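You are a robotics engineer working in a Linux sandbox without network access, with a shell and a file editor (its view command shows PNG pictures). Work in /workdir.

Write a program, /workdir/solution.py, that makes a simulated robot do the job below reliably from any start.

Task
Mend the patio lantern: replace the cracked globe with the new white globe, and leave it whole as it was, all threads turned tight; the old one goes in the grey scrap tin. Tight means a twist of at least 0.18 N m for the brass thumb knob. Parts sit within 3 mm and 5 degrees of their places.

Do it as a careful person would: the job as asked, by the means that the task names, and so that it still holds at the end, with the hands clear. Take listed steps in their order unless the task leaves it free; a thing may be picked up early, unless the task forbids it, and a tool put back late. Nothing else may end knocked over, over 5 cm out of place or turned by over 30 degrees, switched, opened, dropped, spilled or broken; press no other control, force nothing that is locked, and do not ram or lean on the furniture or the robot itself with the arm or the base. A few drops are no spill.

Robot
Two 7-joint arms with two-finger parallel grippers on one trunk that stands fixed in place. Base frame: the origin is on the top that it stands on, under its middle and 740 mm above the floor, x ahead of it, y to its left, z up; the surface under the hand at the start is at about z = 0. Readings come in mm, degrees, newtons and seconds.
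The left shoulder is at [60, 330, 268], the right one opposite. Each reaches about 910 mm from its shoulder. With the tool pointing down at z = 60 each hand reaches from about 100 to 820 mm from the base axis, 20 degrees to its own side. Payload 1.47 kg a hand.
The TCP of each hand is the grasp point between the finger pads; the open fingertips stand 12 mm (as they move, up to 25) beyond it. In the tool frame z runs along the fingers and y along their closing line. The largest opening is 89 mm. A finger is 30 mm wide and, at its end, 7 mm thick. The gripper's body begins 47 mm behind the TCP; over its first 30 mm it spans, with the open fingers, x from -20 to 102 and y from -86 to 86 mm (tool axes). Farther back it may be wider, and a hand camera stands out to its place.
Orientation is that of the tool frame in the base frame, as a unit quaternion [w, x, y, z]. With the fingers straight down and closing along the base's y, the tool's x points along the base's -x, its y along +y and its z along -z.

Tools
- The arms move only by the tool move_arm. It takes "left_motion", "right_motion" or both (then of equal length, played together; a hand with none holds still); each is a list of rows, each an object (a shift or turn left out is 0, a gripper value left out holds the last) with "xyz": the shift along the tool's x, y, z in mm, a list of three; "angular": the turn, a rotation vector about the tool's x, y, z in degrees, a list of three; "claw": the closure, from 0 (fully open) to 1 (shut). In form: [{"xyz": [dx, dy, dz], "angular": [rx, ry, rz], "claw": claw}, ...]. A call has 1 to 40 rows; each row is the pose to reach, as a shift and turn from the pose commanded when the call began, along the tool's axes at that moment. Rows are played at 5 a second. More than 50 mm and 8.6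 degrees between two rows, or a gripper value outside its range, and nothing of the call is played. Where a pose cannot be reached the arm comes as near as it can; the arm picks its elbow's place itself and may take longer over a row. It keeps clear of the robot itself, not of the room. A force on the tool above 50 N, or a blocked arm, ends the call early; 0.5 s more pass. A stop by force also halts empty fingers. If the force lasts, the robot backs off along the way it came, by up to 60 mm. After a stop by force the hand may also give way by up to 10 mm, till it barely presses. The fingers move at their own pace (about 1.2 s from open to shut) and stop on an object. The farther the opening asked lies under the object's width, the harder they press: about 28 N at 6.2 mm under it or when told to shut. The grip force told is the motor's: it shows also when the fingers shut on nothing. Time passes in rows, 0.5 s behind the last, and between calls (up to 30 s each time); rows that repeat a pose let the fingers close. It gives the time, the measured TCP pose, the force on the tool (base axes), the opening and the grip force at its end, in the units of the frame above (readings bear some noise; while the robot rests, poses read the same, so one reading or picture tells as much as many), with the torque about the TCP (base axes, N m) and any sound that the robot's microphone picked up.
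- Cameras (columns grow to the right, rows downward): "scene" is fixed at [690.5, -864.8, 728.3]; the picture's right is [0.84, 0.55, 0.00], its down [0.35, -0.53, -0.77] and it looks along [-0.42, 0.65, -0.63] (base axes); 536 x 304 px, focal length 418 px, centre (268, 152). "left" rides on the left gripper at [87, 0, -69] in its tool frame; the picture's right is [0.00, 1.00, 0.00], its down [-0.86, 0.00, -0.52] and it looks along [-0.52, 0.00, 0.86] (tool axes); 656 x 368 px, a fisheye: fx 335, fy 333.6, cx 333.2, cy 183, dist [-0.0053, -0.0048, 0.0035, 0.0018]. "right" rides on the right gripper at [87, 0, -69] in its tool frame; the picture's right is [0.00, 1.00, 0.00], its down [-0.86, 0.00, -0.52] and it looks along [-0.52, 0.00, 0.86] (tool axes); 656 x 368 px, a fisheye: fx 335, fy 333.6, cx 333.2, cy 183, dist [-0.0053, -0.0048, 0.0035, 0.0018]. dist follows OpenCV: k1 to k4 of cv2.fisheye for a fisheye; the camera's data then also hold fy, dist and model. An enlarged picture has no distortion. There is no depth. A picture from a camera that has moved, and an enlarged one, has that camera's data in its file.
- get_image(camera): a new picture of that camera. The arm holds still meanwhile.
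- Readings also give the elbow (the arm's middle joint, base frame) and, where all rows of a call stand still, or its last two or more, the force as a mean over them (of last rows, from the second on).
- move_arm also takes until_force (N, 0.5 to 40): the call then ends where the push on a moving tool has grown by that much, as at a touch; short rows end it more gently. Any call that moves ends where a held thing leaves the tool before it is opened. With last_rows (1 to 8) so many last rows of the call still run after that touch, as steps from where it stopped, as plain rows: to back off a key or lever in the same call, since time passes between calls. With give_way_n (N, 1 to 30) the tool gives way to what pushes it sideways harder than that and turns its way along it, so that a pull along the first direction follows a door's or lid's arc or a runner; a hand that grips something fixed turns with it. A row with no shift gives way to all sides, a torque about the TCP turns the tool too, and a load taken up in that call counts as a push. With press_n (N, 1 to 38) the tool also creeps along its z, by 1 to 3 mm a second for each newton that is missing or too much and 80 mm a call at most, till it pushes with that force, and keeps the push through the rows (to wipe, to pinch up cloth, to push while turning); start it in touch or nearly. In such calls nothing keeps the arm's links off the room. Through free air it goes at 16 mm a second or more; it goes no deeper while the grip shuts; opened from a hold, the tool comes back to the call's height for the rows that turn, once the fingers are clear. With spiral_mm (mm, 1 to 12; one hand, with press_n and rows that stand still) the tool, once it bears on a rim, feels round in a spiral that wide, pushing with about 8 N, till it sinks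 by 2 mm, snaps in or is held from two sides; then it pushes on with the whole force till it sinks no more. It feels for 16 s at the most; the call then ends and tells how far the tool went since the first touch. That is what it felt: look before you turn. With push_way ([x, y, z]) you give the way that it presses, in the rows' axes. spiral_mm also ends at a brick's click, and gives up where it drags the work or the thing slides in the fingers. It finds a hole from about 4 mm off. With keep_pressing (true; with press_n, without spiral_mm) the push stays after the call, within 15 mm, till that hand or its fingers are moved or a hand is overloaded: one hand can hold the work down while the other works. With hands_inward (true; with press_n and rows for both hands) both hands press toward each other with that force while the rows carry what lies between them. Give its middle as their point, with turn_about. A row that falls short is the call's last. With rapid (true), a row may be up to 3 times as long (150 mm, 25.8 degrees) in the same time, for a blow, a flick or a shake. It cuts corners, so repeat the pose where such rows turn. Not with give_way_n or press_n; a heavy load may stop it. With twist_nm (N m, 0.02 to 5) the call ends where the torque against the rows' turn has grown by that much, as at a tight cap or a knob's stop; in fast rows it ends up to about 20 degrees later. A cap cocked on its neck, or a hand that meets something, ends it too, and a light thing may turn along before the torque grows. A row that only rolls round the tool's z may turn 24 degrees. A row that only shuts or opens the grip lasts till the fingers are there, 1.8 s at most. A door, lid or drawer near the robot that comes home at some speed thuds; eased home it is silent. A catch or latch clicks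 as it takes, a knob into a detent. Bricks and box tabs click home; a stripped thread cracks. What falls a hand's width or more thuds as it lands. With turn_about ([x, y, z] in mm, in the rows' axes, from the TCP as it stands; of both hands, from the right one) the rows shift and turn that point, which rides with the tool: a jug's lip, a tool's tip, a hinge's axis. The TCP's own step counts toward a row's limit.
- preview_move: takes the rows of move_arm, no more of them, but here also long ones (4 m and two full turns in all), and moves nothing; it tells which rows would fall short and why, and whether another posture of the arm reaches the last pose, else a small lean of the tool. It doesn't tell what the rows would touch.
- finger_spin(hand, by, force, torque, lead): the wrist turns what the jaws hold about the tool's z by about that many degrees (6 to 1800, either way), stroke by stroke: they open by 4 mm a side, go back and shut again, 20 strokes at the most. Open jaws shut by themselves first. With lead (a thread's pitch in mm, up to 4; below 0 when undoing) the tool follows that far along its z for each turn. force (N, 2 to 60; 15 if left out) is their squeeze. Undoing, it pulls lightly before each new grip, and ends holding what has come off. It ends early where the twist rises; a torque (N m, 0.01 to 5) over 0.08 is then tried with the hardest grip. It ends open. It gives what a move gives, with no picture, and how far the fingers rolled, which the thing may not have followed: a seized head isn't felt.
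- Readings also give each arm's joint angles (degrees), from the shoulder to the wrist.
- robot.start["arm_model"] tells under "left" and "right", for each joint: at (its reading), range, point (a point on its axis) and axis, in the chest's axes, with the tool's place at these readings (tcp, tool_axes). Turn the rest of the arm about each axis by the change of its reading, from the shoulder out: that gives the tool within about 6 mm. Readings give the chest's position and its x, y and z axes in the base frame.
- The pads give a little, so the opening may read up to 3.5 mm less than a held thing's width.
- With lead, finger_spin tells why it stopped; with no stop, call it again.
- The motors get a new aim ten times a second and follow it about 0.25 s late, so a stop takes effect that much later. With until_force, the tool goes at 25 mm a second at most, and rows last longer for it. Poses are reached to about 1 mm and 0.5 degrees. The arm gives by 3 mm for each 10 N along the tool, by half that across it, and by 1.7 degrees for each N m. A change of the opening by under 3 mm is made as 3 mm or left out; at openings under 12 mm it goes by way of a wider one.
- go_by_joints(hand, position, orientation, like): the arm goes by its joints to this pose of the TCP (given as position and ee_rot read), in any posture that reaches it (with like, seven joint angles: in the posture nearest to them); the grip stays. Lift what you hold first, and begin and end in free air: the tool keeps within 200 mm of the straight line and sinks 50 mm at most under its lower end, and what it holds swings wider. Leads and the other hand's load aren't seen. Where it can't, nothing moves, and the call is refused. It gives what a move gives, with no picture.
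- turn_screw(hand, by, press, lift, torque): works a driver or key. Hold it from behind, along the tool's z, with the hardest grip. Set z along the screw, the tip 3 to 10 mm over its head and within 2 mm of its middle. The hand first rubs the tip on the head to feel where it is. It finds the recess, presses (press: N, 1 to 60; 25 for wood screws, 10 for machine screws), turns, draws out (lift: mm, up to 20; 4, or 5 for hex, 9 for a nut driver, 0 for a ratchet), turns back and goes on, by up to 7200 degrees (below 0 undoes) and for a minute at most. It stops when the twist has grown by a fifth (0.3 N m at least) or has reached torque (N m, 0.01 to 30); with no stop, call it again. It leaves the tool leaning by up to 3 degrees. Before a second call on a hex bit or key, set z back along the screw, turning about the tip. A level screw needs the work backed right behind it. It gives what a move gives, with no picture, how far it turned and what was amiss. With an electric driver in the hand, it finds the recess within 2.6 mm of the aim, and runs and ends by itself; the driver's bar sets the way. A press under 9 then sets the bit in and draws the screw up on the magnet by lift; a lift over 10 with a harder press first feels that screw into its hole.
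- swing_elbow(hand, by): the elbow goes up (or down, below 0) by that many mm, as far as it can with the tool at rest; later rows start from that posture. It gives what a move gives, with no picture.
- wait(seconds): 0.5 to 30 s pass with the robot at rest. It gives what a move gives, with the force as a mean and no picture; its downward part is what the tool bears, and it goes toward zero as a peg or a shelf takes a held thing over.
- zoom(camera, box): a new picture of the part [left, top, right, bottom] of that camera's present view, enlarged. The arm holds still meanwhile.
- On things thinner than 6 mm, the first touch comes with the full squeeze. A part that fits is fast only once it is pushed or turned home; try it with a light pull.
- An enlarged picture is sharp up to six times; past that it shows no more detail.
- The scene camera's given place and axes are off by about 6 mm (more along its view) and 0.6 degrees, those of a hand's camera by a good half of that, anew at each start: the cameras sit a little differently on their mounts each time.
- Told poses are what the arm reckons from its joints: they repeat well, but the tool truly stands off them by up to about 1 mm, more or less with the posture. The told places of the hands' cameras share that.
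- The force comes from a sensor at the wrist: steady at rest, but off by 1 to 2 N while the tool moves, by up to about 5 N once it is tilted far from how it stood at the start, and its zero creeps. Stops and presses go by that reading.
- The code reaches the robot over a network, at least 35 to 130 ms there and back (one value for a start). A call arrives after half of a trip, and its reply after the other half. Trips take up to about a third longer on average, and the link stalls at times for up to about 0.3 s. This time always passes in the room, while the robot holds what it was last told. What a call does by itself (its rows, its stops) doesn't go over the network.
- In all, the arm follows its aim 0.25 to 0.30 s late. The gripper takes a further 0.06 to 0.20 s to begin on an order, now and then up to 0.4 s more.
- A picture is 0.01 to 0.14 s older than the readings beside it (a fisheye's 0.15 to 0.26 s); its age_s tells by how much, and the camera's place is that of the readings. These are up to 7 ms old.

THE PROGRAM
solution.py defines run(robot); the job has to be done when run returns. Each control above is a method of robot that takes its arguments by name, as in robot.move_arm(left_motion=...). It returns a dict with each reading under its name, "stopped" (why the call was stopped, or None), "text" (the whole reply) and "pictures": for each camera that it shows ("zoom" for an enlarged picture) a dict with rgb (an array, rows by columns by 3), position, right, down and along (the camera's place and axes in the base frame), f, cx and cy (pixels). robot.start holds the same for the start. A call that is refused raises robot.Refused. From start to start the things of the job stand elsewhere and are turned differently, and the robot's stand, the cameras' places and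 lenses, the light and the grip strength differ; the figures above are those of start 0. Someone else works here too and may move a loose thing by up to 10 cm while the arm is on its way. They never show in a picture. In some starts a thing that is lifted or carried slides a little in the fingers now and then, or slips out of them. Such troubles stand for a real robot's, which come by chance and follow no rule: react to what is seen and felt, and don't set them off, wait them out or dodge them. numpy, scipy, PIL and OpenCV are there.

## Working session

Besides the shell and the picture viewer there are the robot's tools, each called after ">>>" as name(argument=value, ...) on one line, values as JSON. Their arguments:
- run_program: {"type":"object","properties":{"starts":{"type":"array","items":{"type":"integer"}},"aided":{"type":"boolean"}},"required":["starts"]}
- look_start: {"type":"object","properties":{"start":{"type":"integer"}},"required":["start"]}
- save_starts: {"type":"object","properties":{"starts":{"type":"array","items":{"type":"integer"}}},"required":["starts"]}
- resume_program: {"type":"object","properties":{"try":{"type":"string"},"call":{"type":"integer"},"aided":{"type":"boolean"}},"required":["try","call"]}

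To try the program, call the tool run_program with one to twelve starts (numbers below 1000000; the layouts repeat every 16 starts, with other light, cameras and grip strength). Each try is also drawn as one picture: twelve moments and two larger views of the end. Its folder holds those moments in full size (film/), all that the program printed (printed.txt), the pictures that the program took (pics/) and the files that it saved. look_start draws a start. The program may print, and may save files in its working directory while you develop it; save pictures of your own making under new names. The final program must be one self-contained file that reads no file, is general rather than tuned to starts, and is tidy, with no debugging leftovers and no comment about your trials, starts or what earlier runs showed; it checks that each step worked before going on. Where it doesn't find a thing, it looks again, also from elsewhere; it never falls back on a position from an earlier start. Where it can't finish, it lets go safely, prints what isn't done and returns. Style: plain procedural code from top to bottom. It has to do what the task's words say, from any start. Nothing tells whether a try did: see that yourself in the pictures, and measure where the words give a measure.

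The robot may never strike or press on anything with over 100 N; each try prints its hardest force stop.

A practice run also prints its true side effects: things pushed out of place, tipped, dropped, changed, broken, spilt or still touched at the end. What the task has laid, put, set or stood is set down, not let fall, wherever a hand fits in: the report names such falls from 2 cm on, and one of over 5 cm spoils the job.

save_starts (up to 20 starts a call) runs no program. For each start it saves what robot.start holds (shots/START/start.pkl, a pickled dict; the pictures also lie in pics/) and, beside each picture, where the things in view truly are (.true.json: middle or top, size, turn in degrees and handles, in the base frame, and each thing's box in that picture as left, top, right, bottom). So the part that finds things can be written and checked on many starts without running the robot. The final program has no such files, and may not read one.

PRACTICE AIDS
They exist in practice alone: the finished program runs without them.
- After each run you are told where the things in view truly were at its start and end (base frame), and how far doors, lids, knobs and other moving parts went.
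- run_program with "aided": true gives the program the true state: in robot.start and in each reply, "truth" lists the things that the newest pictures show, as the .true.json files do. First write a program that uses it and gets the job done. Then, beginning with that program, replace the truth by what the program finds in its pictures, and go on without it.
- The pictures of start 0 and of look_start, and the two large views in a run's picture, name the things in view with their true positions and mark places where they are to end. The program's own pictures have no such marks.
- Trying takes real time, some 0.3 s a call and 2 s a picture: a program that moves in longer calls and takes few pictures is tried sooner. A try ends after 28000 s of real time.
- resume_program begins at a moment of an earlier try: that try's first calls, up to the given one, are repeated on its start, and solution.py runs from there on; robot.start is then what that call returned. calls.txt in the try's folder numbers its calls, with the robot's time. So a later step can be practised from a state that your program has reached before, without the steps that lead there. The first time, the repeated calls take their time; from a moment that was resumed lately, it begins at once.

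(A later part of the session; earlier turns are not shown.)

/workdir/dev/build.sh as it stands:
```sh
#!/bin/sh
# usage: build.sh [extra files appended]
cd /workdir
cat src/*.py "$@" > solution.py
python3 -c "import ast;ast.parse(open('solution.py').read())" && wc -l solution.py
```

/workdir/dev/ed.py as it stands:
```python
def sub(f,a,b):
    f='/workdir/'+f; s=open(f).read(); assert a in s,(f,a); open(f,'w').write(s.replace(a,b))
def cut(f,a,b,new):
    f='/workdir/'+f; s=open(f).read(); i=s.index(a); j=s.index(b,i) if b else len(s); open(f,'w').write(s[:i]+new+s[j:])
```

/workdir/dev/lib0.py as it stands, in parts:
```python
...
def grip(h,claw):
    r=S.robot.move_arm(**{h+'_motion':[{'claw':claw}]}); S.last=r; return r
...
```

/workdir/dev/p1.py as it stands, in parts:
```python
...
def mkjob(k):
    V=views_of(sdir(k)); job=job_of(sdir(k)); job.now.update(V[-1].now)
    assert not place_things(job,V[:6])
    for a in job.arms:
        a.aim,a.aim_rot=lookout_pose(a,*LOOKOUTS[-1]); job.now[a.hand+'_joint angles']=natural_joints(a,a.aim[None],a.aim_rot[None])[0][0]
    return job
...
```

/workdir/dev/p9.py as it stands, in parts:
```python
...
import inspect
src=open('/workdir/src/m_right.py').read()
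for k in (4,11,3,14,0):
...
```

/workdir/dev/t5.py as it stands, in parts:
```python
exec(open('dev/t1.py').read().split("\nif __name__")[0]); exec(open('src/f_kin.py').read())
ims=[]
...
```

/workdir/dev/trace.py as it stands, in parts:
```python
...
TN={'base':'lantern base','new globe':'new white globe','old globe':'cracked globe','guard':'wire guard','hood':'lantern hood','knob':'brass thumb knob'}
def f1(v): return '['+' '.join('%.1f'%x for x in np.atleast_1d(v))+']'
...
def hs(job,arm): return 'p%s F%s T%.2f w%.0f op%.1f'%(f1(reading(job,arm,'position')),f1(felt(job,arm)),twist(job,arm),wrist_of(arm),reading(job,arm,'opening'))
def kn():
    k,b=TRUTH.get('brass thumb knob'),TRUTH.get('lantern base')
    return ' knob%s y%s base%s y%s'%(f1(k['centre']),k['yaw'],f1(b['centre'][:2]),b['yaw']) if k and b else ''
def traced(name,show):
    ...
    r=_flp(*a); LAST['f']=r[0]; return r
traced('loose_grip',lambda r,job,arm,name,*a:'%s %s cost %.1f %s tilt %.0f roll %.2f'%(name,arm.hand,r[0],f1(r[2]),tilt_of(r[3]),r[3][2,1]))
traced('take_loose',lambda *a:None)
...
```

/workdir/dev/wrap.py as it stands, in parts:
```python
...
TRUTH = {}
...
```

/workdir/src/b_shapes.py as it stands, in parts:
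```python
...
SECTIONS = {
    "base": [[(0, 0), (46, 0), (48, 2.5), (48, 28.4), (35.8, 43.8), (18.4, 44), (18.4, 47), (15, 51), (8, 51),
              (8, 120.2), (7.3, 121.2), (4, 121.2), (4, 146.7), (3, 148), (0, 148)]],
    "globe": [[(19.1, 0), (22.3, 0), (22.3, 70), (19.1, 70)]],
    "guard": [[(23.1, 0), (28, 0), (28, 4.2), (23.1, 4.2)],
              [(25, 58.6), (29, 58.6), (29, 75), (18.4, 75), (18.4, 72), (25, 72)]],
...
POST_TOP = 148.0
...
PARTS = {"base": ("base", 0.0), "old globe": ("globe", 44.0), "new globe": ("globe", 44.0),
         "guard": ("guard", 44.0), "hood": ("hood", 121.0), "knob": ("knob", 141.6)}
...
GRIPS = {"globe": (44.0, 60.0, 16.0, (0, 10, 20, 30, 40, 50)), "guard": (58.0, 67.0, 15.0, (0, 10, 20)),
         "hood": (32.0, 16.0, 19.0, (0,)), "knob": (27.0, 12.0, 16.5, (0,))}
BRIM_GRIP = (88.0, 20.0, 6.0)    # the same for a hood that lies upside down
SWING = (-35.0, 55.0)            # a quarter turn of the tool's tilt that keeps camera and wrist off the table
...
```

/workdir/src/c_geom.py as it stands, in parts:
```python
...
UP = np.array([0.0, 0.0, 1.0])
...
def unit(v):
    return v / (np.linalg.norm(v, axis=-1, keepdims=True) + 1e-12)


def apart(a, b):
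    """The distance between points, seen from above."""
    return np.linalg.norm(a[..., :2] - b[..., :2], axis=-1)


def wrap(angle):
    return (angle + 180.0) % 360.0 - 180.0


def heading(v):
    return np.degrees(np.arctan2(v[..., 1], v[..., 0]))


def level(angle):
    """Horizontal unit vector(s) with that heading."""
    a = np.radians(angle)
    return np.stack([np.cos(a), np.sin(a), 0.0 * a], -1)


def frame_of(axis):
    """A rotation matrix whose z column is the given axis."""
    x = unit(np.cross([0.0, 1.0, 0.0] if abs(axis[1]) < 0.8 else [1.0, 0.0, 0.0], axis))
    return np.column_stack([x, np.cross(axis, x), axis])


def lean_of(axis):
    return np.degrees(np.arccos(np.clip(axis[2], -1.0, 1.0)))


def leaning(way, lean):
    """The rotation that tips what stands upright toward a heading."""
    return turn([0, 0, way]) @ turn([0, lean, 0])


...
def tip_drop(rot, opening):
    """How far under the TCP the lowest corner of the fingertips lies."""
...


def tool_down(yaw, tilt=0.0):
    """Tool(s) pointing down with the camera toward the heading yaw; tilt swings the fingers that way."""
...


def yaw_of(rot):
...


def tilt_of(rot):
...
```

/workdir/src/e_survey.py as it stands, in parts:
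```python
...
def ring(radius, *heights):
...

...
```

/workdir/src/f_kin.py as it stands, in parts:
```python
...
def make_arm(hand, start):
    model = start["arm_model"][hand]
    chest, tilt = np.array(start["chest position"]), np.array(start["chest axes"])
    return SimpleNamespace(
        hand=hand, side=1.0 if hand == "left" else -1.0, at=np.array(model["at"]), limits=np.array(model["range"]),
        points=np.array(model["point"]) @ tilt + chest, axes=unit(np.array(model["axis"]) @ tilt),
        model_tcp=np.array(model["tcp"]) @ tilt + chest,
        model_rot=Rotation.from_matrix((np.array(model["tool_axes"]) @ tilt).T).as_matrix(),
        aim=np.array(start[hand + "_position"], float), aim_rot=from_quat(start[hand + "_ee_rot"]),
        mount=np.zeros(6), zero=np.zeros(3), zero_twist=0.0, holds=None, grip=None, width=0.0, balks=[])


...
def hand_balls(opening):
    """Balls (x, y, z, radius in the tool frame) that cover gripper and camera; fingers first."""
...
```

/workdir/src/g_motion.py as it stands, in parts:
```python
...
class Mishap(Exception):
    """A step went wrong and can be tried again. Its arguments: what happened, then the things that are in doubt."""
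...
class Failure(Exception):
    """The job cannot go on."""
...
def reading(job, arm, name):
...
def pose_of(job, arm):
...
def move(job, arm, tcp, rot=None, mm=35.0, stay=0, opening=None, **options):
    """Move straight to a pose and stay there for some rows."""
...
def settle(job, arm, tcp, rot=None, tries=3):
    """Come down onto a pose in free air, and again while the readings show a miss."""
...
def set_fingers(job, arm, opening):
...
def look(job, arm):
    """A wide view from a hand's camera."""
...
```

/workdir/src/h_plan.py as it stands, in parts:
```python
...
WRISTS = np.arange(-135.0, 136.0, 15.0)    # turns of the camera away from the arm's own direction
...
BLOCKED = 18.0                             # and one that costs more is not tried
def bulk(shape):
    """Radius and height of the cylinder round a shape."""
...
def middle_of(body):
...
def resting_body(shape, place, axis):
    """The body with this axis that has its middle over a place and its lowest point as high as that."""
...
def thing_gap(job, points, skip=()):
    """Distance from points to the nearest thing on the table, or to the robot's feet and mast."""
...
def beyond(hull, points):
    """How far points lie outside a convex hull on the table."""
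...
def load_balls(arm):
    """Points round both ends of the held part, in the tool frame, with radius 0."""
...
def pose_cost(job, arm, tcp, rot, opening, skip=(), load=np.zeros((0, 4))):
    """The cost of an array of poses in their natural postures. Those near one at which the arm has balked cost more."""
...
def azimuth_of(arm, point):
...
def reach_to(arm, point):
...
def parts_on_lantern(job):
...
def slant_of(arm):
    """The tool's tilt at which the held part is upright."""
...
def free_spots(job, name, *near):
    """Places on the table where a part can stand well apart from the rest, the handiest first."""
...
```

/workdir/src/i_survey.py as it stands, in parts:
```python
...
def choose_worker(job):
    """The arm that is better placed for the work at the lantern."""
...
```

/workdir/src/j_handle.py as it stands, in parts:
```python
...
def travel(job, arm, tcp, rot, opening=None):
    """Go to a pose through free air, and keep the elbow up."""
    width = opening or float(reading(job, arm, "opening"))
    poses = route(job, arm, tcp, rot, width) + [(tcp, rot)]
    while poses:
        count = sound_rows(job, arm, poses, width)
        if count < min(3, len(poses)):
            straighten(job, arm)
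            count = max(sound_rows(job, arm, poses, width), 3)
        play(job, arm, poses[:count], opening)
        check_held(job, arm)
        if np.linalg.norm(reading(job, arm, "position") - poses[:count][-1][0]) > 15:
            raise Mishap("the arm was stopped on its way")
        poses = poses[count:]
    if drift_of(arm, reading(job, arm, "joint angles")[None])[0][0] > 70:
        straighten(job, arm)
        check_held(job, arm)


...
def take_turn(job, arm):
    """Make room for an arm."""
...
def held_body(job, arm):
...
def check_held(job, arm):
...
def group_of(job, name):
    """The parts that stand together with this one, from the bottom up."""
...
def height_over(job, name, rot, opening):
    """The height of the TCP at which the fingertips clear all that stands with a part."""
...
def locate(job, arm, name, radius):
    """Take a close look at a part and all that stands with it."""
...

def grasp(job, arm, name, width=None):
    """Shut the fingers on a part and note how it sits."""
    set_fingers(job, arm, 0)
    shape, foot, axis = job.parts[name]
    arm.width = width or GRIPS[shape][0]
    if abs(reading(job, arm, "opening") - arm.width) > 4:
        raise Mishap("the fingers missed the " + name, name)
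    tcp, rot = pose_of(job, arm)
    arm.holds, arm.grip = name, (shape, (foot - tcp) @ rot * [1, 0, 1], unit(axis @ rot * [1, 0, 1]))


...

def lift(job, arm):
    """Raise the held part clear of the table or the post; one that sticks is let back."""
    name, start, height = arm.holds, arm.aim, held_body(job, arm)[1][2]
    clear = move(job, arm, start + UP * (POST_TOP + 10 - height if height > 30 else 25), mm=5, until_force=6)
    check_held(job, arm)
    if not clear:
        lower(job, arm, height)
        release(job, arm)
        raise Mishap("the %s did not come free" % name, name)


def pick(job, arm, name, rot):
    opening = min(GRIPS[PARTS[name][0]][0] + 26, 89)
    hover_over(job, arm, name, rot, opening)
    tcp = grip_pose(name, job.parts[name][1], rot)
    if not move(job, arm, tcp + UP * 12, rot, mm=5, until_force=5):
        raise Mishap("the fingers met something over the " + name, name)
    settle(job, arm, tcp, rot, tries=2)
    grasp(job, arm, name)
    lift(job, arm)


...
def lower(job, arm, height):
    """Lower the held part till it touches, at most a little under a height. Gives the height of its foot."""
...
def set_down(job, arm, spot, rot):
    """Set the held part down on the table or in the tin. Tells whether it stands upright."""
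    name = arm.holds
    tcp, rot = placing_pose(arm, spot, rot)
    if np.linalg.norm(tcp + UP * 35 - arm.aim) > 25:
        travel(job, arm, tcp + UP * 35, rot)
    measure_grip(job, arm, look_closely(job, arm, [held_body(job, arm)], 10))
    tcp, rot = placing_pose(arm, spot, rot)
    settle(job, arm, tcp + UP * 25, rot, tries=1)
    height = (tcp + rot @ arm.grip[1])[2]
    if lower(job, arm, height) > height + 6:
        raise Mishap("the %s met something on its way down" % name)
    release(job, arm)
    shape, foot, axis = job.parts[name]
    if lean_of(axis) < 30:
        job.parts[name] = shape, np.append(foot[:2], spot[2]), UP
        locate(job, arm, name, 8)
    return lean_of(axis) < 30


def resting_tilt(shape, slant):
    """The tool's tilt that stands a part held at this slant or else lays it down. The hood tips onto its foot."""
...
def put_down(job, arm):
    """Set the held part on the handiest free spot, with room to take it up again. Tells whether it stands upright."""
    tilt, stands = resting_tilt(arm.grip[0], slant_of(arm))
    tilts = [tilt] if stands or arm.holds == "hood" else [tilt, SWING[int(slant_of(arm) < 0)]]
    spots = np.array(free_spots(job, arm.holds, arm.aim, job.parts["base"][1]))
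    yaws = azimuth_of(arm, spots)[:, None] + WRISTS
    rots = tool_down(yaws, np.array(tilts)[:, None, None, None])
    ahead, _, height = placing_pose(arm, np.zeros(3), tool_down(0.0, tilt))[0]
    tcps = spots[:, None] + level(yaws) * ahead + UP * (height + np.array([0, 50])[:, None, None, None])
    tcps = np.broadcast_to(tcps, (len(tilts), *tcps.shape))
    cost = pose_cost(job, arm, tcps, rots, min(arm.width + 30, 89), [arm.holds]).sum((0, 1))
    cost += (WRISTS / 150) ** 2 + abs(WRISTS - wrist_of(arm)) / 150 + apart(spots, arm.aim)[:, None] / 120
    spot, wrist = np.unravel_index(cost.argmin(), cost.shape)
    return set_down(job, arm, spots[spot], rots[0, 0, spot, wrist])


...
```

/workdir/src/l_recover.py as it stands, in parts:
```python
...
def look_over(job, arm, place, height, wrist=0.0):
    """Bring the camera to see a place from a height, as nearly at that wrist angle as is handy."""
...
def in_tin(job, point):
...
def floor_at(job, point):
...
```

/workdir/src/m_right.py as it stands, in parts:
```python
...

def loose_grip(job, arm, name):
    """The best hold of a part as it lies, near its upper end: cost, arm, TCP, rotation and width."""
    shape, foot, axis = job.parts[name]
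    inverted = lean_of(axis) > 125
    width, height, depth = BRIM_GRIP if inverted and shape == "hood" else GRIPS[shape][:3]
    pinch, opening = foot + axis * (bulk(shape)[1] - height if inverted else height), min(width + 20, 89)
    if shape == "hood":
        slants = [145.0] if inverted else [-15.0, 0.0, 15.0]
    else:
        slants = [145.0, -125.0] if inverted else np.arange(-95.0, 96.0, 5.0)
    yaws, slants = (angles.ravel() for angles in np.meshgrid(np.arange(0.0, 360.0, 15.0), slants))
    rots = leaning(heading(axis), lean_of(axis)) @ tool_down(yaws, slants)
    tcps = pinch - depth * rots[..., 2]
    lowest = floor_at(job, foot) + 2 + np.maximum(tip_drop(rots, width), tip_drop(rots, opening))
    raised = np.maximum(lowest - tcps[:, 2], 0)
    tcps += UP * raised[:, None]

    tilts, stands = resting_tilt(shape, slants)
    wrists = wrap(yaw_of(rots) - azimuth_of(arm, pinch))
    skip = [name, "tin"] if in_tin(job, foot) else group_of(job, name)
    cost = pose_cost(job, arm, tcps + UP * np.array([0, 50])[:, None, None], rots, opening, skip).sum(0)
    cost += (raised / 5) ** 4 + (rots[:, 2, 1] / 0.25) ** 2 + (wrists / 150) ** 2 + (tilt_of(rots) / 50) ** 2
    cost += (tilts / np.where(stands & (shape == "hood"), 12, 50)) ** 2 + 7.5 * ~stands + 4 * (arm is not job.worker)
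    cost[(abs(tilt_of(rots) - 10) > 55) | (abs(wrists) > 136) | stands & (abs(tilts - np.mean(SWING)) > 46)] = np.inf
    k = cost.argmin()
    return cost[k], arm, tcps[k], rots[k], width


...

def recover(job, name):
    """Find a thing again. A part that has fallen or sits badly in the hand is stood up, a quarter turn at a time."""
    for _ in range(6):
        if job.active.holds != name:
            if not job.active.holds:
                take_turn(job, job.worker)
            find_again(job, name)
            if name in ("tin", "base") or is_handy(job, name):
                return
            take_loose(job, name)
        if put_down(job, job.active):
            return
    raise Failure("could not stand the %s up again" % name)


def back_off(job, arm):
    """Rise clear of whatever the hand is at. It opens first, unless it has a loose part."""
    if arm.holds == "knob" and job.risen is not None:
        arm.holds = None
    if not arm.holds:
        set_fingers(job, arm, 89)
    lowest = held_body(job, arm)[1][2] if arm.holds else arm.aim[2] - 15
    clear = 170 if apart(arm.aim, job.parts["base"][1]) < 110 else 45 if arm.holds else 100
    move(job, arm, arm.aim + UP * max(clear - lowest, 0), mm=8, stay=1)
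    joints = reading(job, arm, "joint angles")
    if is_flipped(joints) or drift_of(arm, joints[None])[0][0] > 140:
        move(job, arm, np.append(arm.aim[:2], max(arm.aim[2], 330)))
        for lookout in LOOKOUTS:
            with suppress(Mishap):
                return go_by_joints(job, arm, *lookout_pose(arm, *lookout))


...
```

```bash
cd /workdir; cp -r src bak/src_1915; cat > /tmp/e1.py <<'EOF'
exec(open('/workdir/dev/ed.py').read())
# --- j_handle
sub('src/j_handle.py','raise Mishap("the arm was stopped on its way")','raise Mishap("the arm was stopped on its way", "base")')
cut('src/j_handle.py','def grasp(job','def lift(job','''def grasp(job, arm, name, width=None, askew=False):
    """Shut the fingers on a part and note how it sits. One that is taken askew may turn to any of its sides."""
    set_fingers(job, arm, 0)
    shape, foot, axis = job.parts[name]
    arm.width, arm.askew = min(bulk(shape) * [2, 1]) if askew else width or GRIPS[shape][0], askew
    if not -4 <= reading(job, arm, "opening") - arm.width <= (np.inf if askew else 4):
        raise Mishap("the fingers missed the " + name, name)
    (tcp, rot), kept = pose_of(job, arm), [1, askew, 1]
    arm.holds, arm.grip = name, (shape, (foot - tcp) @ rot * kept, unit(axis @ rot * kept))


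def release(job, arm):
    """Let go of what the hand holds and rise clear of it."""
    name, opening = arm.holds, min(max(arm.width, reading(job, arm, "opening")) + 24, 89)
    job.parts[name], arm.holds = held_body(job, arm), None
    set_fingers(job, arm, opening)
    move(job, arm, np.append(arm.aim[:2], height_over(job, name, arm.aim_rot, opening)), stay=1)


''')
sub('src/j_handle.py','raise Mishap("the fingers met something over the " + name, name)','raise Mishap("the fingers met something over the " + name, "base", name)')
sub('src/j_handle.py','''    if lower(job, arm, height) > height + 6:
        raise Mishap("the %s met something on its way down" % name)
''','''    if lower(job, arm, height) > height + 6:
        shape, foot, axis = arm.grip
        arm.grip = shape, foot - 7 * UP @ rot, axis    # it may hang lower in the fingers than it seemed
        raise Mishap("the %s met something on its way down" % name)
''')
sub('src/j_handle.py','''    tilts = [tilt] if stands or arm.holds == "hood" else [tilt, SWING[int(slant_of(arm) < 0)]]
''','''    tilt = tilt_of(arm.aim_rot) if arm.askew else tilt
    tilts = [tilt] if stands or arm.askew or arm.holds == "hood" else [tilt, SWING[int(slant_of(arm) < 0)]]
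''')
sub('src/f_kin.py','holds=None, grip=None, width=0.0, balks=[])','holds=None, grip=None, width=0.0, askew=False, balks=[])')
# --- m_right
cut('src/m_right.py','def loose_grip(','def recover(','''def square_holds(shape, foot, axis):
    """Holds of a body across its axis, near its upper end: TCPs, rotations, width, and the costs of standing it up."""
    inverted = lean_of(axis) > 125
    width, height, depth = BRIM_GRIP if inverted and shape == "hood" else GRIPS[shape][:3]
    pinch = foot + axis * (bulk(shape)[1] - height if inverted else height)
    if shape == "hood":
        slants = [145.0] if inverted else [-15.0, 0.0, 15.0]
    else:
        slants = [145.0, -125.0] if inverted else np.arange(-95.0, 96.0, 5.0)
    yaws, slants = map(np.ravel, np.meshgrid(np.arange(0.0, 360.0, 15.0), slants))
    rots = leaning(heading(axis), lean_of(axis)) @ tool_down(yaws, slants)
    tilts, stands = resting_tilt(shape, slants)
    cost = (rots[:, 2, 1] / 0.25) ** 2 + (tilts / np.where(stands & (shape == "hood"), 12, 50)) ** 2 + 7.5 * ~stands
    cost[stands & (abs(tilts - np.mean(SWING)) > 46)] = np.inf
    return pinch - depth * rots[..., 2], rots, width, cost


def askew_holds(shape, foot, axis):
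    """The same for holds from any side, which only serve to get a body away from what it lies against."""
    radius, height = bulk(shape)
    yaws, tilts, offsets = map(np.ravel, np.meshgrid(np.arange(0.0, 360.0, 15.0), np.linspace(*SWING, 7), [-8, 0, 8]))
    rots = tool_down(yaws, tilts)
    tcps = middle_of((shape, foot, axis)) - 15 * rots[..., 2] + offsets[:, None] * rots[..., 0]
    extent = height * abs(rots[..., 1] @ axis) + 2 * radius * np.linalg.norm(np.cross(rots[..., 1], axis), axis=1)
    return tcps, rots, min(np.hypot(2 * radius, height), 75), np.where(extent < 78, 12 + (offsets / 6) ** 2, np.inf)


def loose_grip(job, arm, name, askew):
    """An arm's best hold of a part as it lies: cost, arm, TCP, rotation, width and whether it is askew."""
    tcps, rots, width, cost = (askew_holds if askew else square_holds)(*job.parts[name])
    foot, opening = job.parts[name][1], min(width + 20, 89)
    lowest = floor_at(job, foot) + 2 + np.maximum(tip_drop(rots, width), tip_drop(rots, opening))
    raised = np.maximum(lowest - tcps[:, 2], 0)
    tcps += UP * raised[:, None]

    skip = [name, "tin"] if in_tin(job, foot) else group_of(job, name)
    balls, wrists = hand_balls(opening), wrap(yaw_of(rots) - azimuth_of(arm, foot))
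    gap = (thing_gap(job, tcps[:, None] + balls[:, :3] @ rots.transpose(0, 2, 1), skip) - balls[:, 3]).min(1)
    cost += pose_cost(job, arm, tcps + UP * np.array([0, 50])[:, None, None], rots, opening, skip).sum(0)
    cost += 4 * np.maximum(5 - gap, 0) + (raised / 5) ** 4 + (wrists / 150) ** 2 + (tilt_of(rots) / 50) ** 2
    cost[(abs(tilt_of(rots) - 10) > 55) | (abs(wrists) > 136)] = np.inf
    k = cost.argmin()
    return cost[k] + 4 * (arm is not job.worker), arm, tcps[k], rots[k], width, askew


def edge_away(job, arm):
    """Move the hand gently aside, if that gives it more room."""
    places = arm.aim + np.vstack([np.zeros(3), 45 * level(np.arange(0.0, 360.0, 30.0))])
    cost = pose_cost(job, arm, places, arm.aim_rot, reading(job, arm, "opening"), [arm.holds], load_balls(arm))
    if cost.min() < cost[0] - 1:
        move(job, arm, places[cost.argmin()], mm=5, until_force=8)


def take_loose(job, name):
    """Pick up a part that has fallen, is caught on the lantern or is hemmed in."""
    caught = name in parts_on_lantern(job)
    grips = [loose_grip(job, arm, name, askew) for arm in job.arms for askew in {False, not caught}]
    cost, arm, tcp, rot, width, askew = min(grips, key=lambda grip: grip[0])
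    if cost > 4 * BLOCKED:
        raise Failure("there is no way to take the %s as it lies" % name)
    take_turn(job, arm)
    opening, away = min(width + 20, 89), unit(UP - rot[:, 1] * rot[2, 1])
    rise = UP * (POST_TOP + 30 - job.parts[name][1][2]) if caught else away * 35
    # The hood's brim fits the fingers only from the side.
    entry = tcp + level(yaw_of(rot)) * (38 if width == BRIM_GRIP[0] else 0)
    above = height_over(job, "base" if apart(tcp, job.parts["base"][1]) < 150 else name, rot, opening)
    travel(job, arm, entry + away * (above - tcp[2]) / away[2], rot, opening)
    for goal, mm in ((entry + away * 4, 4), (tcp + away * 2, 2)):
        if not move(job, arm, goal, mm=mm, until_force=4):
            arm.balks += [(tcp, rot)] * 2
            raise Mishap("the fingers met something beside the " + name, "base", name)
    settle(job, arm, tcp, rot, tries=2)
    grasp(job, arm, name, width, askew)
    move(job, arm, arm.aim + rise, mm=5, until_force=8)
    check_held(job, arm)
    edge_away(job, arm)


''')
cut('src/m_right.py','def back_off(','    joints = reading(job, arm, "joint angles")','''def back_off(job, arm):
    """Rise clear of whatever the hand is at. It lets go first, unless it has a loose part."""
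    if arm.holds == "knob" and job.risen is not None:
        arm.holds = None
    opening = reading(job, arm, "opening")
    if not arm.holds and reading(job, arm, "grasp_force") > 3:
        set_fingers(job, arm, opening + 20)
    lowest = held_body(job, arm)[1][2] if arm.holds else arm.aim[2] - tip_drop(arm.aim_rot, opening)
    clear = 170 if apart(arm.aim, job.parts["base"][1]) < 150 else 45 if arm.holds else 100
    height = arm.aim[2] + max(clear - lowest, 0)
    if not arm.holds and not move(job, arm, np.append(arm.aim[:2], height), mm=5, until_force=6):
        edge_away(job, arm)
    move(job, arm, np.append(arm.aim[:2], height), mm=8, stay=1)
''')
EOF
python3 /tmp/e1.py
cat > dev/p10.py <<'EOF'
exec(open('/workdir/dev/p1.py').read().split("if __name__")[0])
def against(job,shape,bearing,way,lean=90):
    L=job.parts['base'][1]; ax=leaning(bearing+way,lean)[:,2]
    for d in np.arange(50,130,0.5):
        b=resting_body(shape,L+level(bearing)*d,ax)
        pts=np.vstack([b[1]+np.array(ring(r,z,z))@frame_of(ax).T for loop in SECTIONS[shape] for (r,z0),(r1,z1) in zip(loop,loop[1:]+loop[:1]) if r>0 for z in np.linspace(z0,z1 if r1==r else z0,8)])
        if apart(pts,L).min()>48: return b
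if __name__=='__main__':
  name=sys.argv[1]; shape=PARTS[name][0]
  for k in map(int,sys.argv[2:]):
    job=mkjob(k); job.worker=choose_worker(job); L=job.parts['base'][1]
    job.parts['old globe']=('globe',job.tin[1]+UP*4,UP); job.parts['new globe']=('globe',L+UP*44,UP)
    if name!='knob':
        for n in ('knob','hood','guard'): job.parts[n]=(n,free_spots(job,n,L)[0],UP)
    print(k,job.worker.hand,L,'reach %.0f'%reach_to(job.worker,L))
    for bearing in range(0,360,60):
        out=[]
        for way in (0,45,90,135,180):
            job.parts[name]=against(job,shape,azimuth_of(job.worker,L)+bearing,way,87 if shape=='knob' else 90)
            c,arm,tcp,rot,w,ask=min((loose_grip(job,a,name,s) for a in job.arms for s in (False,True)),key=lambda g:g[0])
            B=hand_balls(min(w+20,89)); gap=thing_gap(job,tcp+B[:,:3]@rot.T,[name])-B[:,3]
            out.append('%s%s %3.0f t%+3.0f g%3.0f/%3.0f'%(arm.hand[0],'A' if ask else 's',c,tilt_of(rot),gap[:6].min(),gap[6:].min()))
        print('  %3d'%bearing,' | '.join(out))
EOF
time python3 dev/p10.py knob 2 4 11 14
```

```text
2 left [477.2 279.2   0. ] reach 420
    0 ls   9 t-37 g  6/ 34 | lA  18 t-20 g 12/ 21 | lA  20 t-20 g 10/ 18 | lA  19 t-20 g 10/ 19 | lA  22 t-20 g  6/ 14
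   60 ls   9 t+62 g  9/ 26 | lA  18 t-20 g 12/ 21 | lA  20 t-20 g 10/ 18 | lA  19 t-20 g 10/ 19 | lA  22 t-20 g  6/ 14
  120 ls   9 t+62 g  9/ 26 | lA  19 t-20 g 12/ 21 | lA  20 t-20 g 10/ 18 | lA  20 t-20 g 10/ 19 | lA  23 t-20 g  6/ 14
  180 rs  12 t+62 g  9/ 26 | rA  23 t-20 g 12/ 21 | rA  24 t-20 g 10/ 18 | rA  24 t-20 g 10/ 19 | rA  27 t-20 g  6/ 14
  240 ls   9 t+62 g  9/ 26 | lA  19 t-20 g 12/ 21 | lA  20 t-20 g 10/ 18 | lA  20 t-20 g 10/ 19 | lA  22 t-20 g  6/ 14
  300 ls   9 t+62 g  9/ 26 | lA  18 t-20 g 12/ 21 | lA  20 t-20 g 10/ 18 | lA  19 t-20 g 10/ 19 | lA  22 t-20 g  6/ 14
4 right [ 554.4 -114.8    0. ] reach 539
    0 rs  18 t-22 g  5/ 17 | rA  19 t-20 g 12/ 21 | rA  20 t-20 g 10/ 18 | rA  20 t-20 g 10/ 19 | rA  22 t-20 g  6/ 15
   60 rs   9 t-37 g  6/ 34 | rA  18 t-20 g 12/ 21 | rA  20 t-20 g 10/ 18 | rA  19 t-20 g 10/ 19 | rA  22 t-20 g  6/ 15
  120 rs   8 t+62 g  9/ 26 | rA  19 t-20 g 12/ 21 | rA  20 t-20 g 10/ 18 | rA  20 t-20 g 10/ 19 | rA  22 t-20 g  6/ 15
  180 ls  12 t+62 g  9/ 26 | lA  22 t-20 g 12/ 21 | lA  24 t-20 g 10/ 18 | lA  24 t-20 g 10/ 19 | lA  26 t-20 g  6/ 15
  240 rs   8 t+62 g  9/ 26 | rA  18 t-20 g 12/ 21 | rA  20 t-20 g 10/ 18 | rA  20 t-20 g 10/ 19 | rA  22 t-20 g  6/ 15
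  300 rs   9 t-37 g  6/ 34 | rA  18 t-20 g 12/ 21 | rA  19 t-20 g 10/ 18 | rA  19 t-20 g 10/ 19 | rA  22 t-20 g  6/ 15
11 right [235.9 103.7   0. ] reach 468
    0 rs   9 t-32 g  5/ 30 | rA  18 t-20 g 12/ 21 | rA  20 t-20 g  9/ 18 | rA  19 t-20 g 10/ 19 | rA  22 t-20 g  6/ 14
   60 rs  19 t-17 g  4/  8 | rA  20 t-20 g  5/ 14 | rA  23 t-20 g  9/ 18 | rA  23 t-20 g 10/ 19 | rA  22 t-20 g  6/ 14
  120 rs  17 t-32 g  5/  4 | rA  19 t-20 g 12/ 20 | rA  20 t-20 g  9/ 18 | rA  20 t-20 g 10/ 18 | rA  23 t-20 g  6/ 14
  180 ls  13 t-37 g  6/ 34 | lA  22 t-20 g 12/ 21 | lA  24 t-20 g  9/ 18 | lA  23 t-20 g 10/ 19 | lA  26 t-20 g  6/ 14
  240 rs   8 t+62 g  9/ 26 | rA  19 t-20 g 12/ 21 | rA  20 t-20 g  9/ 18 | rA  20 t-20 g 10/ 19 | rA  22 t-20 g  6/ 14
  300 rs   9 t+57 g  8/ 16 | rA  18 t-20 g 12/ 21 | rA  20 t-20 g  9/ 18 | rA  19 t-20 g 10/ 19 | rA  22 t-20 g  6/ 14
14 left [537.4 216.2   0. ] reach 491
    0 ls  10 t-32 g  5/ 30 | lA  17 t-20 g 15/ 23 | lA  18 t-20 g 12/ 20 | lA  18 t-20 g 13/ 20 | lA  20 t-20 g  9/ 16
   60 ls   9 t-37 g  6/ 34 | lA  17 t-20 g 15/ 23 | lA  18 t-20 g 12/ 20 | lA  18 t-20 g 13/ 20 | lA  20 t-20 g  9/ 16
  120 ls   8 t+62 g  9/ 26 | lA  17 t-20 g 15/ 23 | lA  19 t-20 g 12/ 20 | lA  18 t-20 g 13/ 20 | lA  21 t-20 g  9/ 16
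  180 rs  12 t+62 g  9/ 26 | rA  21 t-20 g 15/ 23 | rA  23 t-20 g 12/ 20 | rA  22 t-20 g 13/ 20 | rA  25 t-20 g  9/ 16
  240 ls   8 t+62 g  9/ 26 | lA  17 t-20 g 15/ 23 | lA  19 t-20 g 12/ 20 | lA  18 t-20 g 13/ 20 | lA  21 t-20 g  9/ 16
  300 ls   9 t-37 g  6/ 34 | lA  17 t-20 g 15/ 23 | lA  18 t-20 g 12/ 20 | lA  18 t-20 g 13/ 20 | lA  20 t-20 g  9/ 16
real	1m58.550s
user	1m56.973s
sys	0m1.147s
```

```bash
cd /workdir; cat > /tmp/e2.py <<'EOF'
exec(open('/workdir/dev/ed.py').read())
cut('src/m_right.py','def back_off(','    joints = reading(job, arm, "joint angles")','''def back_off(job, arm):
    """Rise clear of whatever the hand is at. It lets go first, unless it has a loose part."""
    if arm.holds == "knob" and job.risen is not None:
        arm.holds = None
    to_lantern, opening = apart(arm.aim, job.parts["base"][1]), reading(job, arm, "opening")
    if arm.holds:
        height = arm.aim[2] + max((170 if to_lantern < 110 else 45) - held_body(job, arm)[1][2], 0)
    else:
        height = max((170 if to_lantern < 150 else 100) + tip_drop(arm.aim_rot, opening), arm.aim[2])
        if reading(job, arm, "grasp_force") > 3:
            set_fingers(job, arm, opening + 20)
        if not move(job, arm, np.append(arm.aim[:2], height), mm=5, until_force=6):
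            edge_away(job, arm)
    move(job, arm, np.append(arm.aim[:2], height), mm=8, stay=1)
''')
sub('dev/trace.py',"""'%s %s cost %.1f %s tilt %.0f roll %.2f'%(name,arm.hand,r[0],f1(r[2]),tilt_of(r[3]),r[3][2,1]))""","""'%s %s %s cost %.1f %s tilt %.0f roll %.2f'%(name,arm.hand,'askew' if r[5] else 'square',r[0],f1(r[2]),tilt_of(r[3]),r[3][2,1]) if r[0]<40 else None)
traced('edge_away',lambda r,job,arm:hs(job,arm)+kn())""")
EOF
python3 /tmp/e2.py
cat > dev/x_hem.py <<'EOF'

# ---- dev: lay parts on their sides against the lantern's base
HEM = [('knob', 'knob'), ('knob', 'knob'), ('knob', 'knob'), ('guard', 'guard'), ('guard', 'new globe')]
def hem(job, name, done):
    if done: return
    done.append(1)
    rng = np.random.default_rng(job.robot.k + int(abs(job.robot.start['left_position'][0]) * 10)); arm = job.worker
    take_turn(job, arm)
    shape, foot, axis = job.parts[name]; L = job.parts['base'][1]; width, height, depth, _ = GRIPS[shape]; op = min(width + 20, 89)
    r, h = bulk(shape); lean = 87 if shape == 'knob' else 90; D = 48 + np.hypot(r, h / 2) + 45
    # bearings from which it can be pushed
    bear_ = np.arange(0, 360, 15.0); prot = tool_down(bear_, -20)
    c = sum(pose_cost(job, arm, L + level(bear_) * d + UP * 34, prot, 0.0, [name, 'base'] + parts_on_lantern(job)) for d in (90, D + 60)) + 99 * (abs(wrap(bear_ - azimuth_of(arm, L))) > 125)
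    c += 99 * (thing_gap(job, L + level(bear_) * D + UP * 10, [name] + parts_on_lantern(job)) < r + 30) + 99 * (beyond(job.room, L + level(bear_) * (D + 30)) > -40)
    opts = []
    for slant in (-25.0, lean - 35.0):
        rots = tool_down(azimuth_of(arm, foot) + WRISTS, slant); tcps = foot + UP * height - depth * rots[..., 2]
        tcps[:, 2] = np.maximum(tcps[:, 2], 2 + tip_drop(rots, width))
        pc = pose_cost(job, arm, tcps, rots, op, [name]) + (WRISTS / 150) ** 2; k = pc.argmin()
        if pc[k] > 5: continue
        tilt = slant - np.sign(slant) * lean
        for b in bear_[c < 3]:
            spot = L + level(b) * D; lrots = tool_down(azimuth_of(arm, spot) + WRISTS, tilt)
            lc = pose_cost(job, arm, spot + UP * r - (depth + 5) * lrots[..., 2] + UP * 8, lrots, op, [name])
            opts += [(tcps[k], rots[k], b, spot, lr) for lr, x, w in zip(lrots, lc, WRISTS) if x < 3 and abs(wrap(azimuth_of(arm, spot) + w - b + 90) % 180 - 90) >= 20]
    if not opts: print('SPOILT nothing', name); return
    tcp, rot, b, spot, lrot = opts[rng.integers(len(opts))]
    if name == 'new globe': look_over(job, arm, foot + UP * 30, 195); locate(job, arm, name, 16); tcp = tcp + job.parts[name][1] - foot
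    travel(job, arm, np.append(tcp[:2], height_over(job, name, rot, op)), rot, op); move(job, arm, tcp + UP * 4, mm=5); settle(job, arm, tcp, rot)
    grasp(job, arm, name); move(job, arm, arm.aim + UP * 35); check_held(job, arm)
    set_down(job, arm, spot, lrot)
    ax = job.parts[name][2]; out = level(b); ext = h / 2 * abs(ax @ out) + r * np.sqrt(1 - (ax @ out) ** 2)
    rot = tool_down(b, -20); z = tip_drop(rot, 0) + (4 if shape == 'knob' else r - 12)
    travel(job, arm, L + out * (D + ext + 40) + UP * 120, rot, 0.01); move(job, arm, L + out * (D + ext + 40) + UP * z, mm=10)
    move(job, arm, L + out * (48 + 2 * min(ext, r) + 23) + UP * z, mm=2); move(job, arm, arm.aim + out * 25, mm=5); move(job, arm, arm.aim + UP * 130)
    look(job, arm); t = TRUTH[TN[name]]; tb = TRUTH['lantern base']
    print('SPOILT', name, 'way %.0f dist %.1f tilt %s' % (wrap(heading(ax) - b), apart(np.array(t['centre']), np.array(tb['centre'])), t.get('tilt')), 'base off', f1(np.array(tb['centre'][:2]) - L[:2]), tb['yaw'])
    job.parts[name] = resting_body(shape, L + out * 70, UP)
    raise Mishap('laid on purpose', name)
_attempt = attempt
def attempt(job, step, *a):
    _attempt(job, step, *a)
    for after, name in HEM:
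        if step is lay_aside and a == (after,):
            _attempt(job, hem, name, []); tb = TRUTH['lantern base']; print('SPOILT over', name, f1(tb['centre'][:2]), tb['yaw'])
EOF
sh dev/build.sh dev/trace.py dev/x_hem.py dev/wrap.py
```

```text
2071 solution.py
```

>>> run_program(starts=[2,4,11,14,7,9], aided=true)

```text
start 2: the program ran to its end; ended at 4156 s after 1250 calls; force stops 0; side effects: lantern guard on the floor; picture: runs/053_start2/film.png
truly, at the start (base frame, mm): lantern base middle [473.0, 282.0, 74.0], turned 80.0 degrees; new white globe middle [546.0, 124.0, 35.0], turned -10.0 degrees; wire guard middle [473.0, 282.0, 82.0], turned 80.0 degrees; lantern hood middle [473.0, 282.0, 131.0], turned 80.0 degrees; brass thumb knob middle [473.0, 282.0, 151.0], turned 80.0 degrees; cracked globe middle [473.0, 282.0, 79.0], turned 80.0 degrees; lantern scrap top [800.0, -20.0, 4.0], turned 180.0 degrees; lantern leaflet middle [654.0, -266.0, 133.0], turned -179.0 degrees
truly, at the end (base frame, mm): lantern base middle [469.0, 282.0, 74.0], turned 80.0 degrees; new white globe middle [546.0, 124.0, 35.0], turned -10.0 degrees; lantern hood middle [319.0, 228.0, 11.0], turned 84.0 degrees; brass thumb knob middle [416.0, 110.0, 10.0], turned 159.0 degrees; cracked globe middle [468.0, 283.0, 79.0], turned 80.0 degrees; lantern scrap top [800.0, -20.0, 4.0], turned 180.0 degrees

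start 4: the program ran to its end; ended at 1632 s after 813 calls; force stops 0; side effects: none; picture: runs/053_start4/film.png
truly, at the start (base frame, mm): lantern base middle [555.0, -119.0, 74.0], turned -107.0 degrees; new white globe middle [662.0, -231.0, 35.0], turned 7.0 degrees; wire guard middle [555.0, -119.0, 82.0], turned -107.0 degrees; lantern hood middle [555.0, -119.0, 131.0], turned -107.0 degrees; brass thumb knob middle [555.0, -119.0, 151.0], turned -107.0 degrees; cracked globe middle [555.0, -119.0, 79.0], turned -107.0 degrees; lantern scrap top [200.0, 20.0, 4.0], turned 0.0 degrees; lantern leaflet middle [360.0, 325.0, 133.0], turned 12.0 degrees
truly, at the end (base frame, mm): lantern base middle [542.0, -121.0, 74.0], turned -106.0 degrees; new white globe middle [541.0, -121.0, 79.0], turned -63.0 degrees; wire guard middle [542.0, -121.0, 82.0], turned 172.0 degrees; lantern hood middle [543.0, -121.0, 131.0], turned -98.0 degrees; brass thumb knob middle [542.0, -121.0, 151.0], turned -91.0 degrees; cracked globe middle [198.0, 21.0, 39.0], turned -65.0 degrees; lantern scrap top [200.0, 20.0, 4.0], turned 0.0 degrees

start 11: the program ran to its end; ended at 1365 s after 687 calls; force stops 0; side effects: none; picture: runs/053_start11/film.png
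truly, at the start (base frame, mm): lantern base middle [237.0, 108.0, 74.0], turned 48.0 degrees; new white globe middle [519.0, -103.0, 35.0], turned -68.0 degrees; wire guard middle [237.0, 108.0, 82.0], turned 48.0 degrees; lantern hood middle [237.0, 108.0, 131.0], turned 48.0 degrees; brass thumb knob middle [237.0, 108.0, 151.0], turned 48.0 degrees; cracked globe middle [237.0, 108.0, 79.0], turned 48.0 degrees; lantern scrap top [800.0, -20.0, 4.0], turned 180.0 degrees
truly, at the end (base frame, mm): lantern base middle [233.0, 101.0, 74.0], turned 62.0 degrees; new white globe middle [233.0, 101.0, 79.0], turned -24.0 degrees; wire guard middle [233.0, 102.0, 82.0], turned -95.0 degrees; lantern hood middle [233.0, 102.0, 131.0], turned 91.0 degrees; brass thumb knob middle [233.0, 101.0, 151.0], turned 28.0 degrees; cracked globe middle [800.0, -27.0, 39.0], turned 36.0 degrees; lantern scrap top [800.0, -20.0, 4.0], turned 180.0 degrees

start 14: the program ran to its end; ended at 1339 s after 673 calls; force stops 0; side effects: none; picture: runs/053_start14/film.png
truly, at the start (base frame, mm): lantern base middle [536.0, 217.0, 74.0], turned 82.0 degrees; new white globe middle [402.0, -103.0, 35.0], turned -41.0 degrees; wire guard middle [536.0, 217.0, 82.0], turned 82.0 degrees; lantern hood middle [536.0, 217.0, 131.0], turned 82.0 degrees; brass thumb knob middle [536.0, 217.0, 151.0], turned 82.0 degrees; cracked globe middle [536.0, 217.0, 79.0], turned 82.0 degrees; lantern scrap top [800.0, -20.0, 4.0], turned 180.0 degrees; lantern leaflet middle [680.0, -275.0, 133.0], turned -171.0 degrees
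truly, at the end (base frame, mm): lantern base middle [535.0, 221.0, 74.0], turned 109.0 degrees; new white globe middle [535.0, 222.0, 79.0], turned 112.0 degrees; wire guard middle [535.0, 222.0, 82.0], turned 136.0 degrees; lantern hood middle [536.0, 221.0, 131.0], turned 138.0 degrees; brass thumb knob middle [535.0, 221.0, 151.0], turned 33.0 degrees; cracked globe middle [801.0, -21.0, 39.0], turned 112.0 degrees; lantern scrap top [800.0, -20.0, 4.0], turned -180.0 degrees

start 7: the program ran to its end; ended at 1611 s after 756 calls; force stops 0; side effects: none; picture: runs/053_start7/film.png
truly, at the start (base frame, mm): lantern base middle [437.0, 253.0, 74.0], turned 43.0 degrees; new white globe middle [337.0, 26.0, 35.0], turned 20.0 degrees; wire guard middle [437.0, 253.0, 82.0], turned 43.0 degrees; lantern hood middle [437.0, 253.0, 131.0], turned 43.0 degrees; brass thumb knob middle [437.0, 253.0, 151.0], turned 43.0 degrees; cracked globe middle [437.0, 253.0, 79.0], turned 43.0 degrees; lantern scrap top [800.0, -20.0, 4.0], turned 180.0 degrees; lantern leaflet middle [472.0, -314.0, 133.0], turned -161.0 degrees
truly, at the end (base frame, mm): lantern base middle [431.0, 258.0, 74.0], turned 60.0 degrees; new white globe middle [431.0, 258.0, 79.0], turned 75.0 degrees; wire guard middle [431.0, 257.0, 82.0], turned 164.0 degrees; lantern hood middle [431.0, 259.0, 131.0], turned 97.0 degrees; brass thumb knob middle [431.0, 258.0, 151.0], turned -136.0 degrees; cracked globe middle [800.0, -22.0, 39.0], turned 80.0 degrees; lantern scrap top [800.0, -20.0, 4.0], turned 180.0 degrees

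start 9: the program ran to its end; ended at 4119 s after 1258 calls; force stops 0; side effects: lantern guard on the floor; picture: runs/053_start9/film.png
truly, at the start (base frame, mm): lantern base middle [568.0, -305.0, 74.0], turned -63.0 degrees; new white globe middle [726.0, -52.0, 35.0], turned 1.0 degrees; wire guard middle [568.0, -305.0, 82.0], turned -63.0 degrees; lantern hood middle [568.0, -305.0, 131.0], turned -63.0 degrees; brass thumb knob middle [568.0, -305.0, 151.0], turned -63.0 degrees; cracked globe middle [568.0, -305.0, 79.0], turned -63.0 degrees; lantern scrap top [300.0, 20.0, 4.0], turned 0.0 degrees; grey scrap tin middle [300.0, 20.0, 15.0], turned 0.0 degrees
truly, at the end (base frame, mm): lantern base middle [566.0, -306.0, 74.0], turned -63.0 degrees; new white globe middle [726.0, -52.0, 35.0], turned 1.0 degrees; wire guard middle [563.0, -548.0, -711.0], turned 149.0 degrees; lantern hood middle [440.0, -227.0, 11.0], turned -20.0 degrees; brass thumb knob middle [559.0, -59.0, 10.0], turned 69.0 degrees; cracked globe middle [566.0, -307.0, 79.0], turned -63.0 degrees; lantern scrap top [300.0, 20.0, 4.0], turned 0.0 degrees
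```

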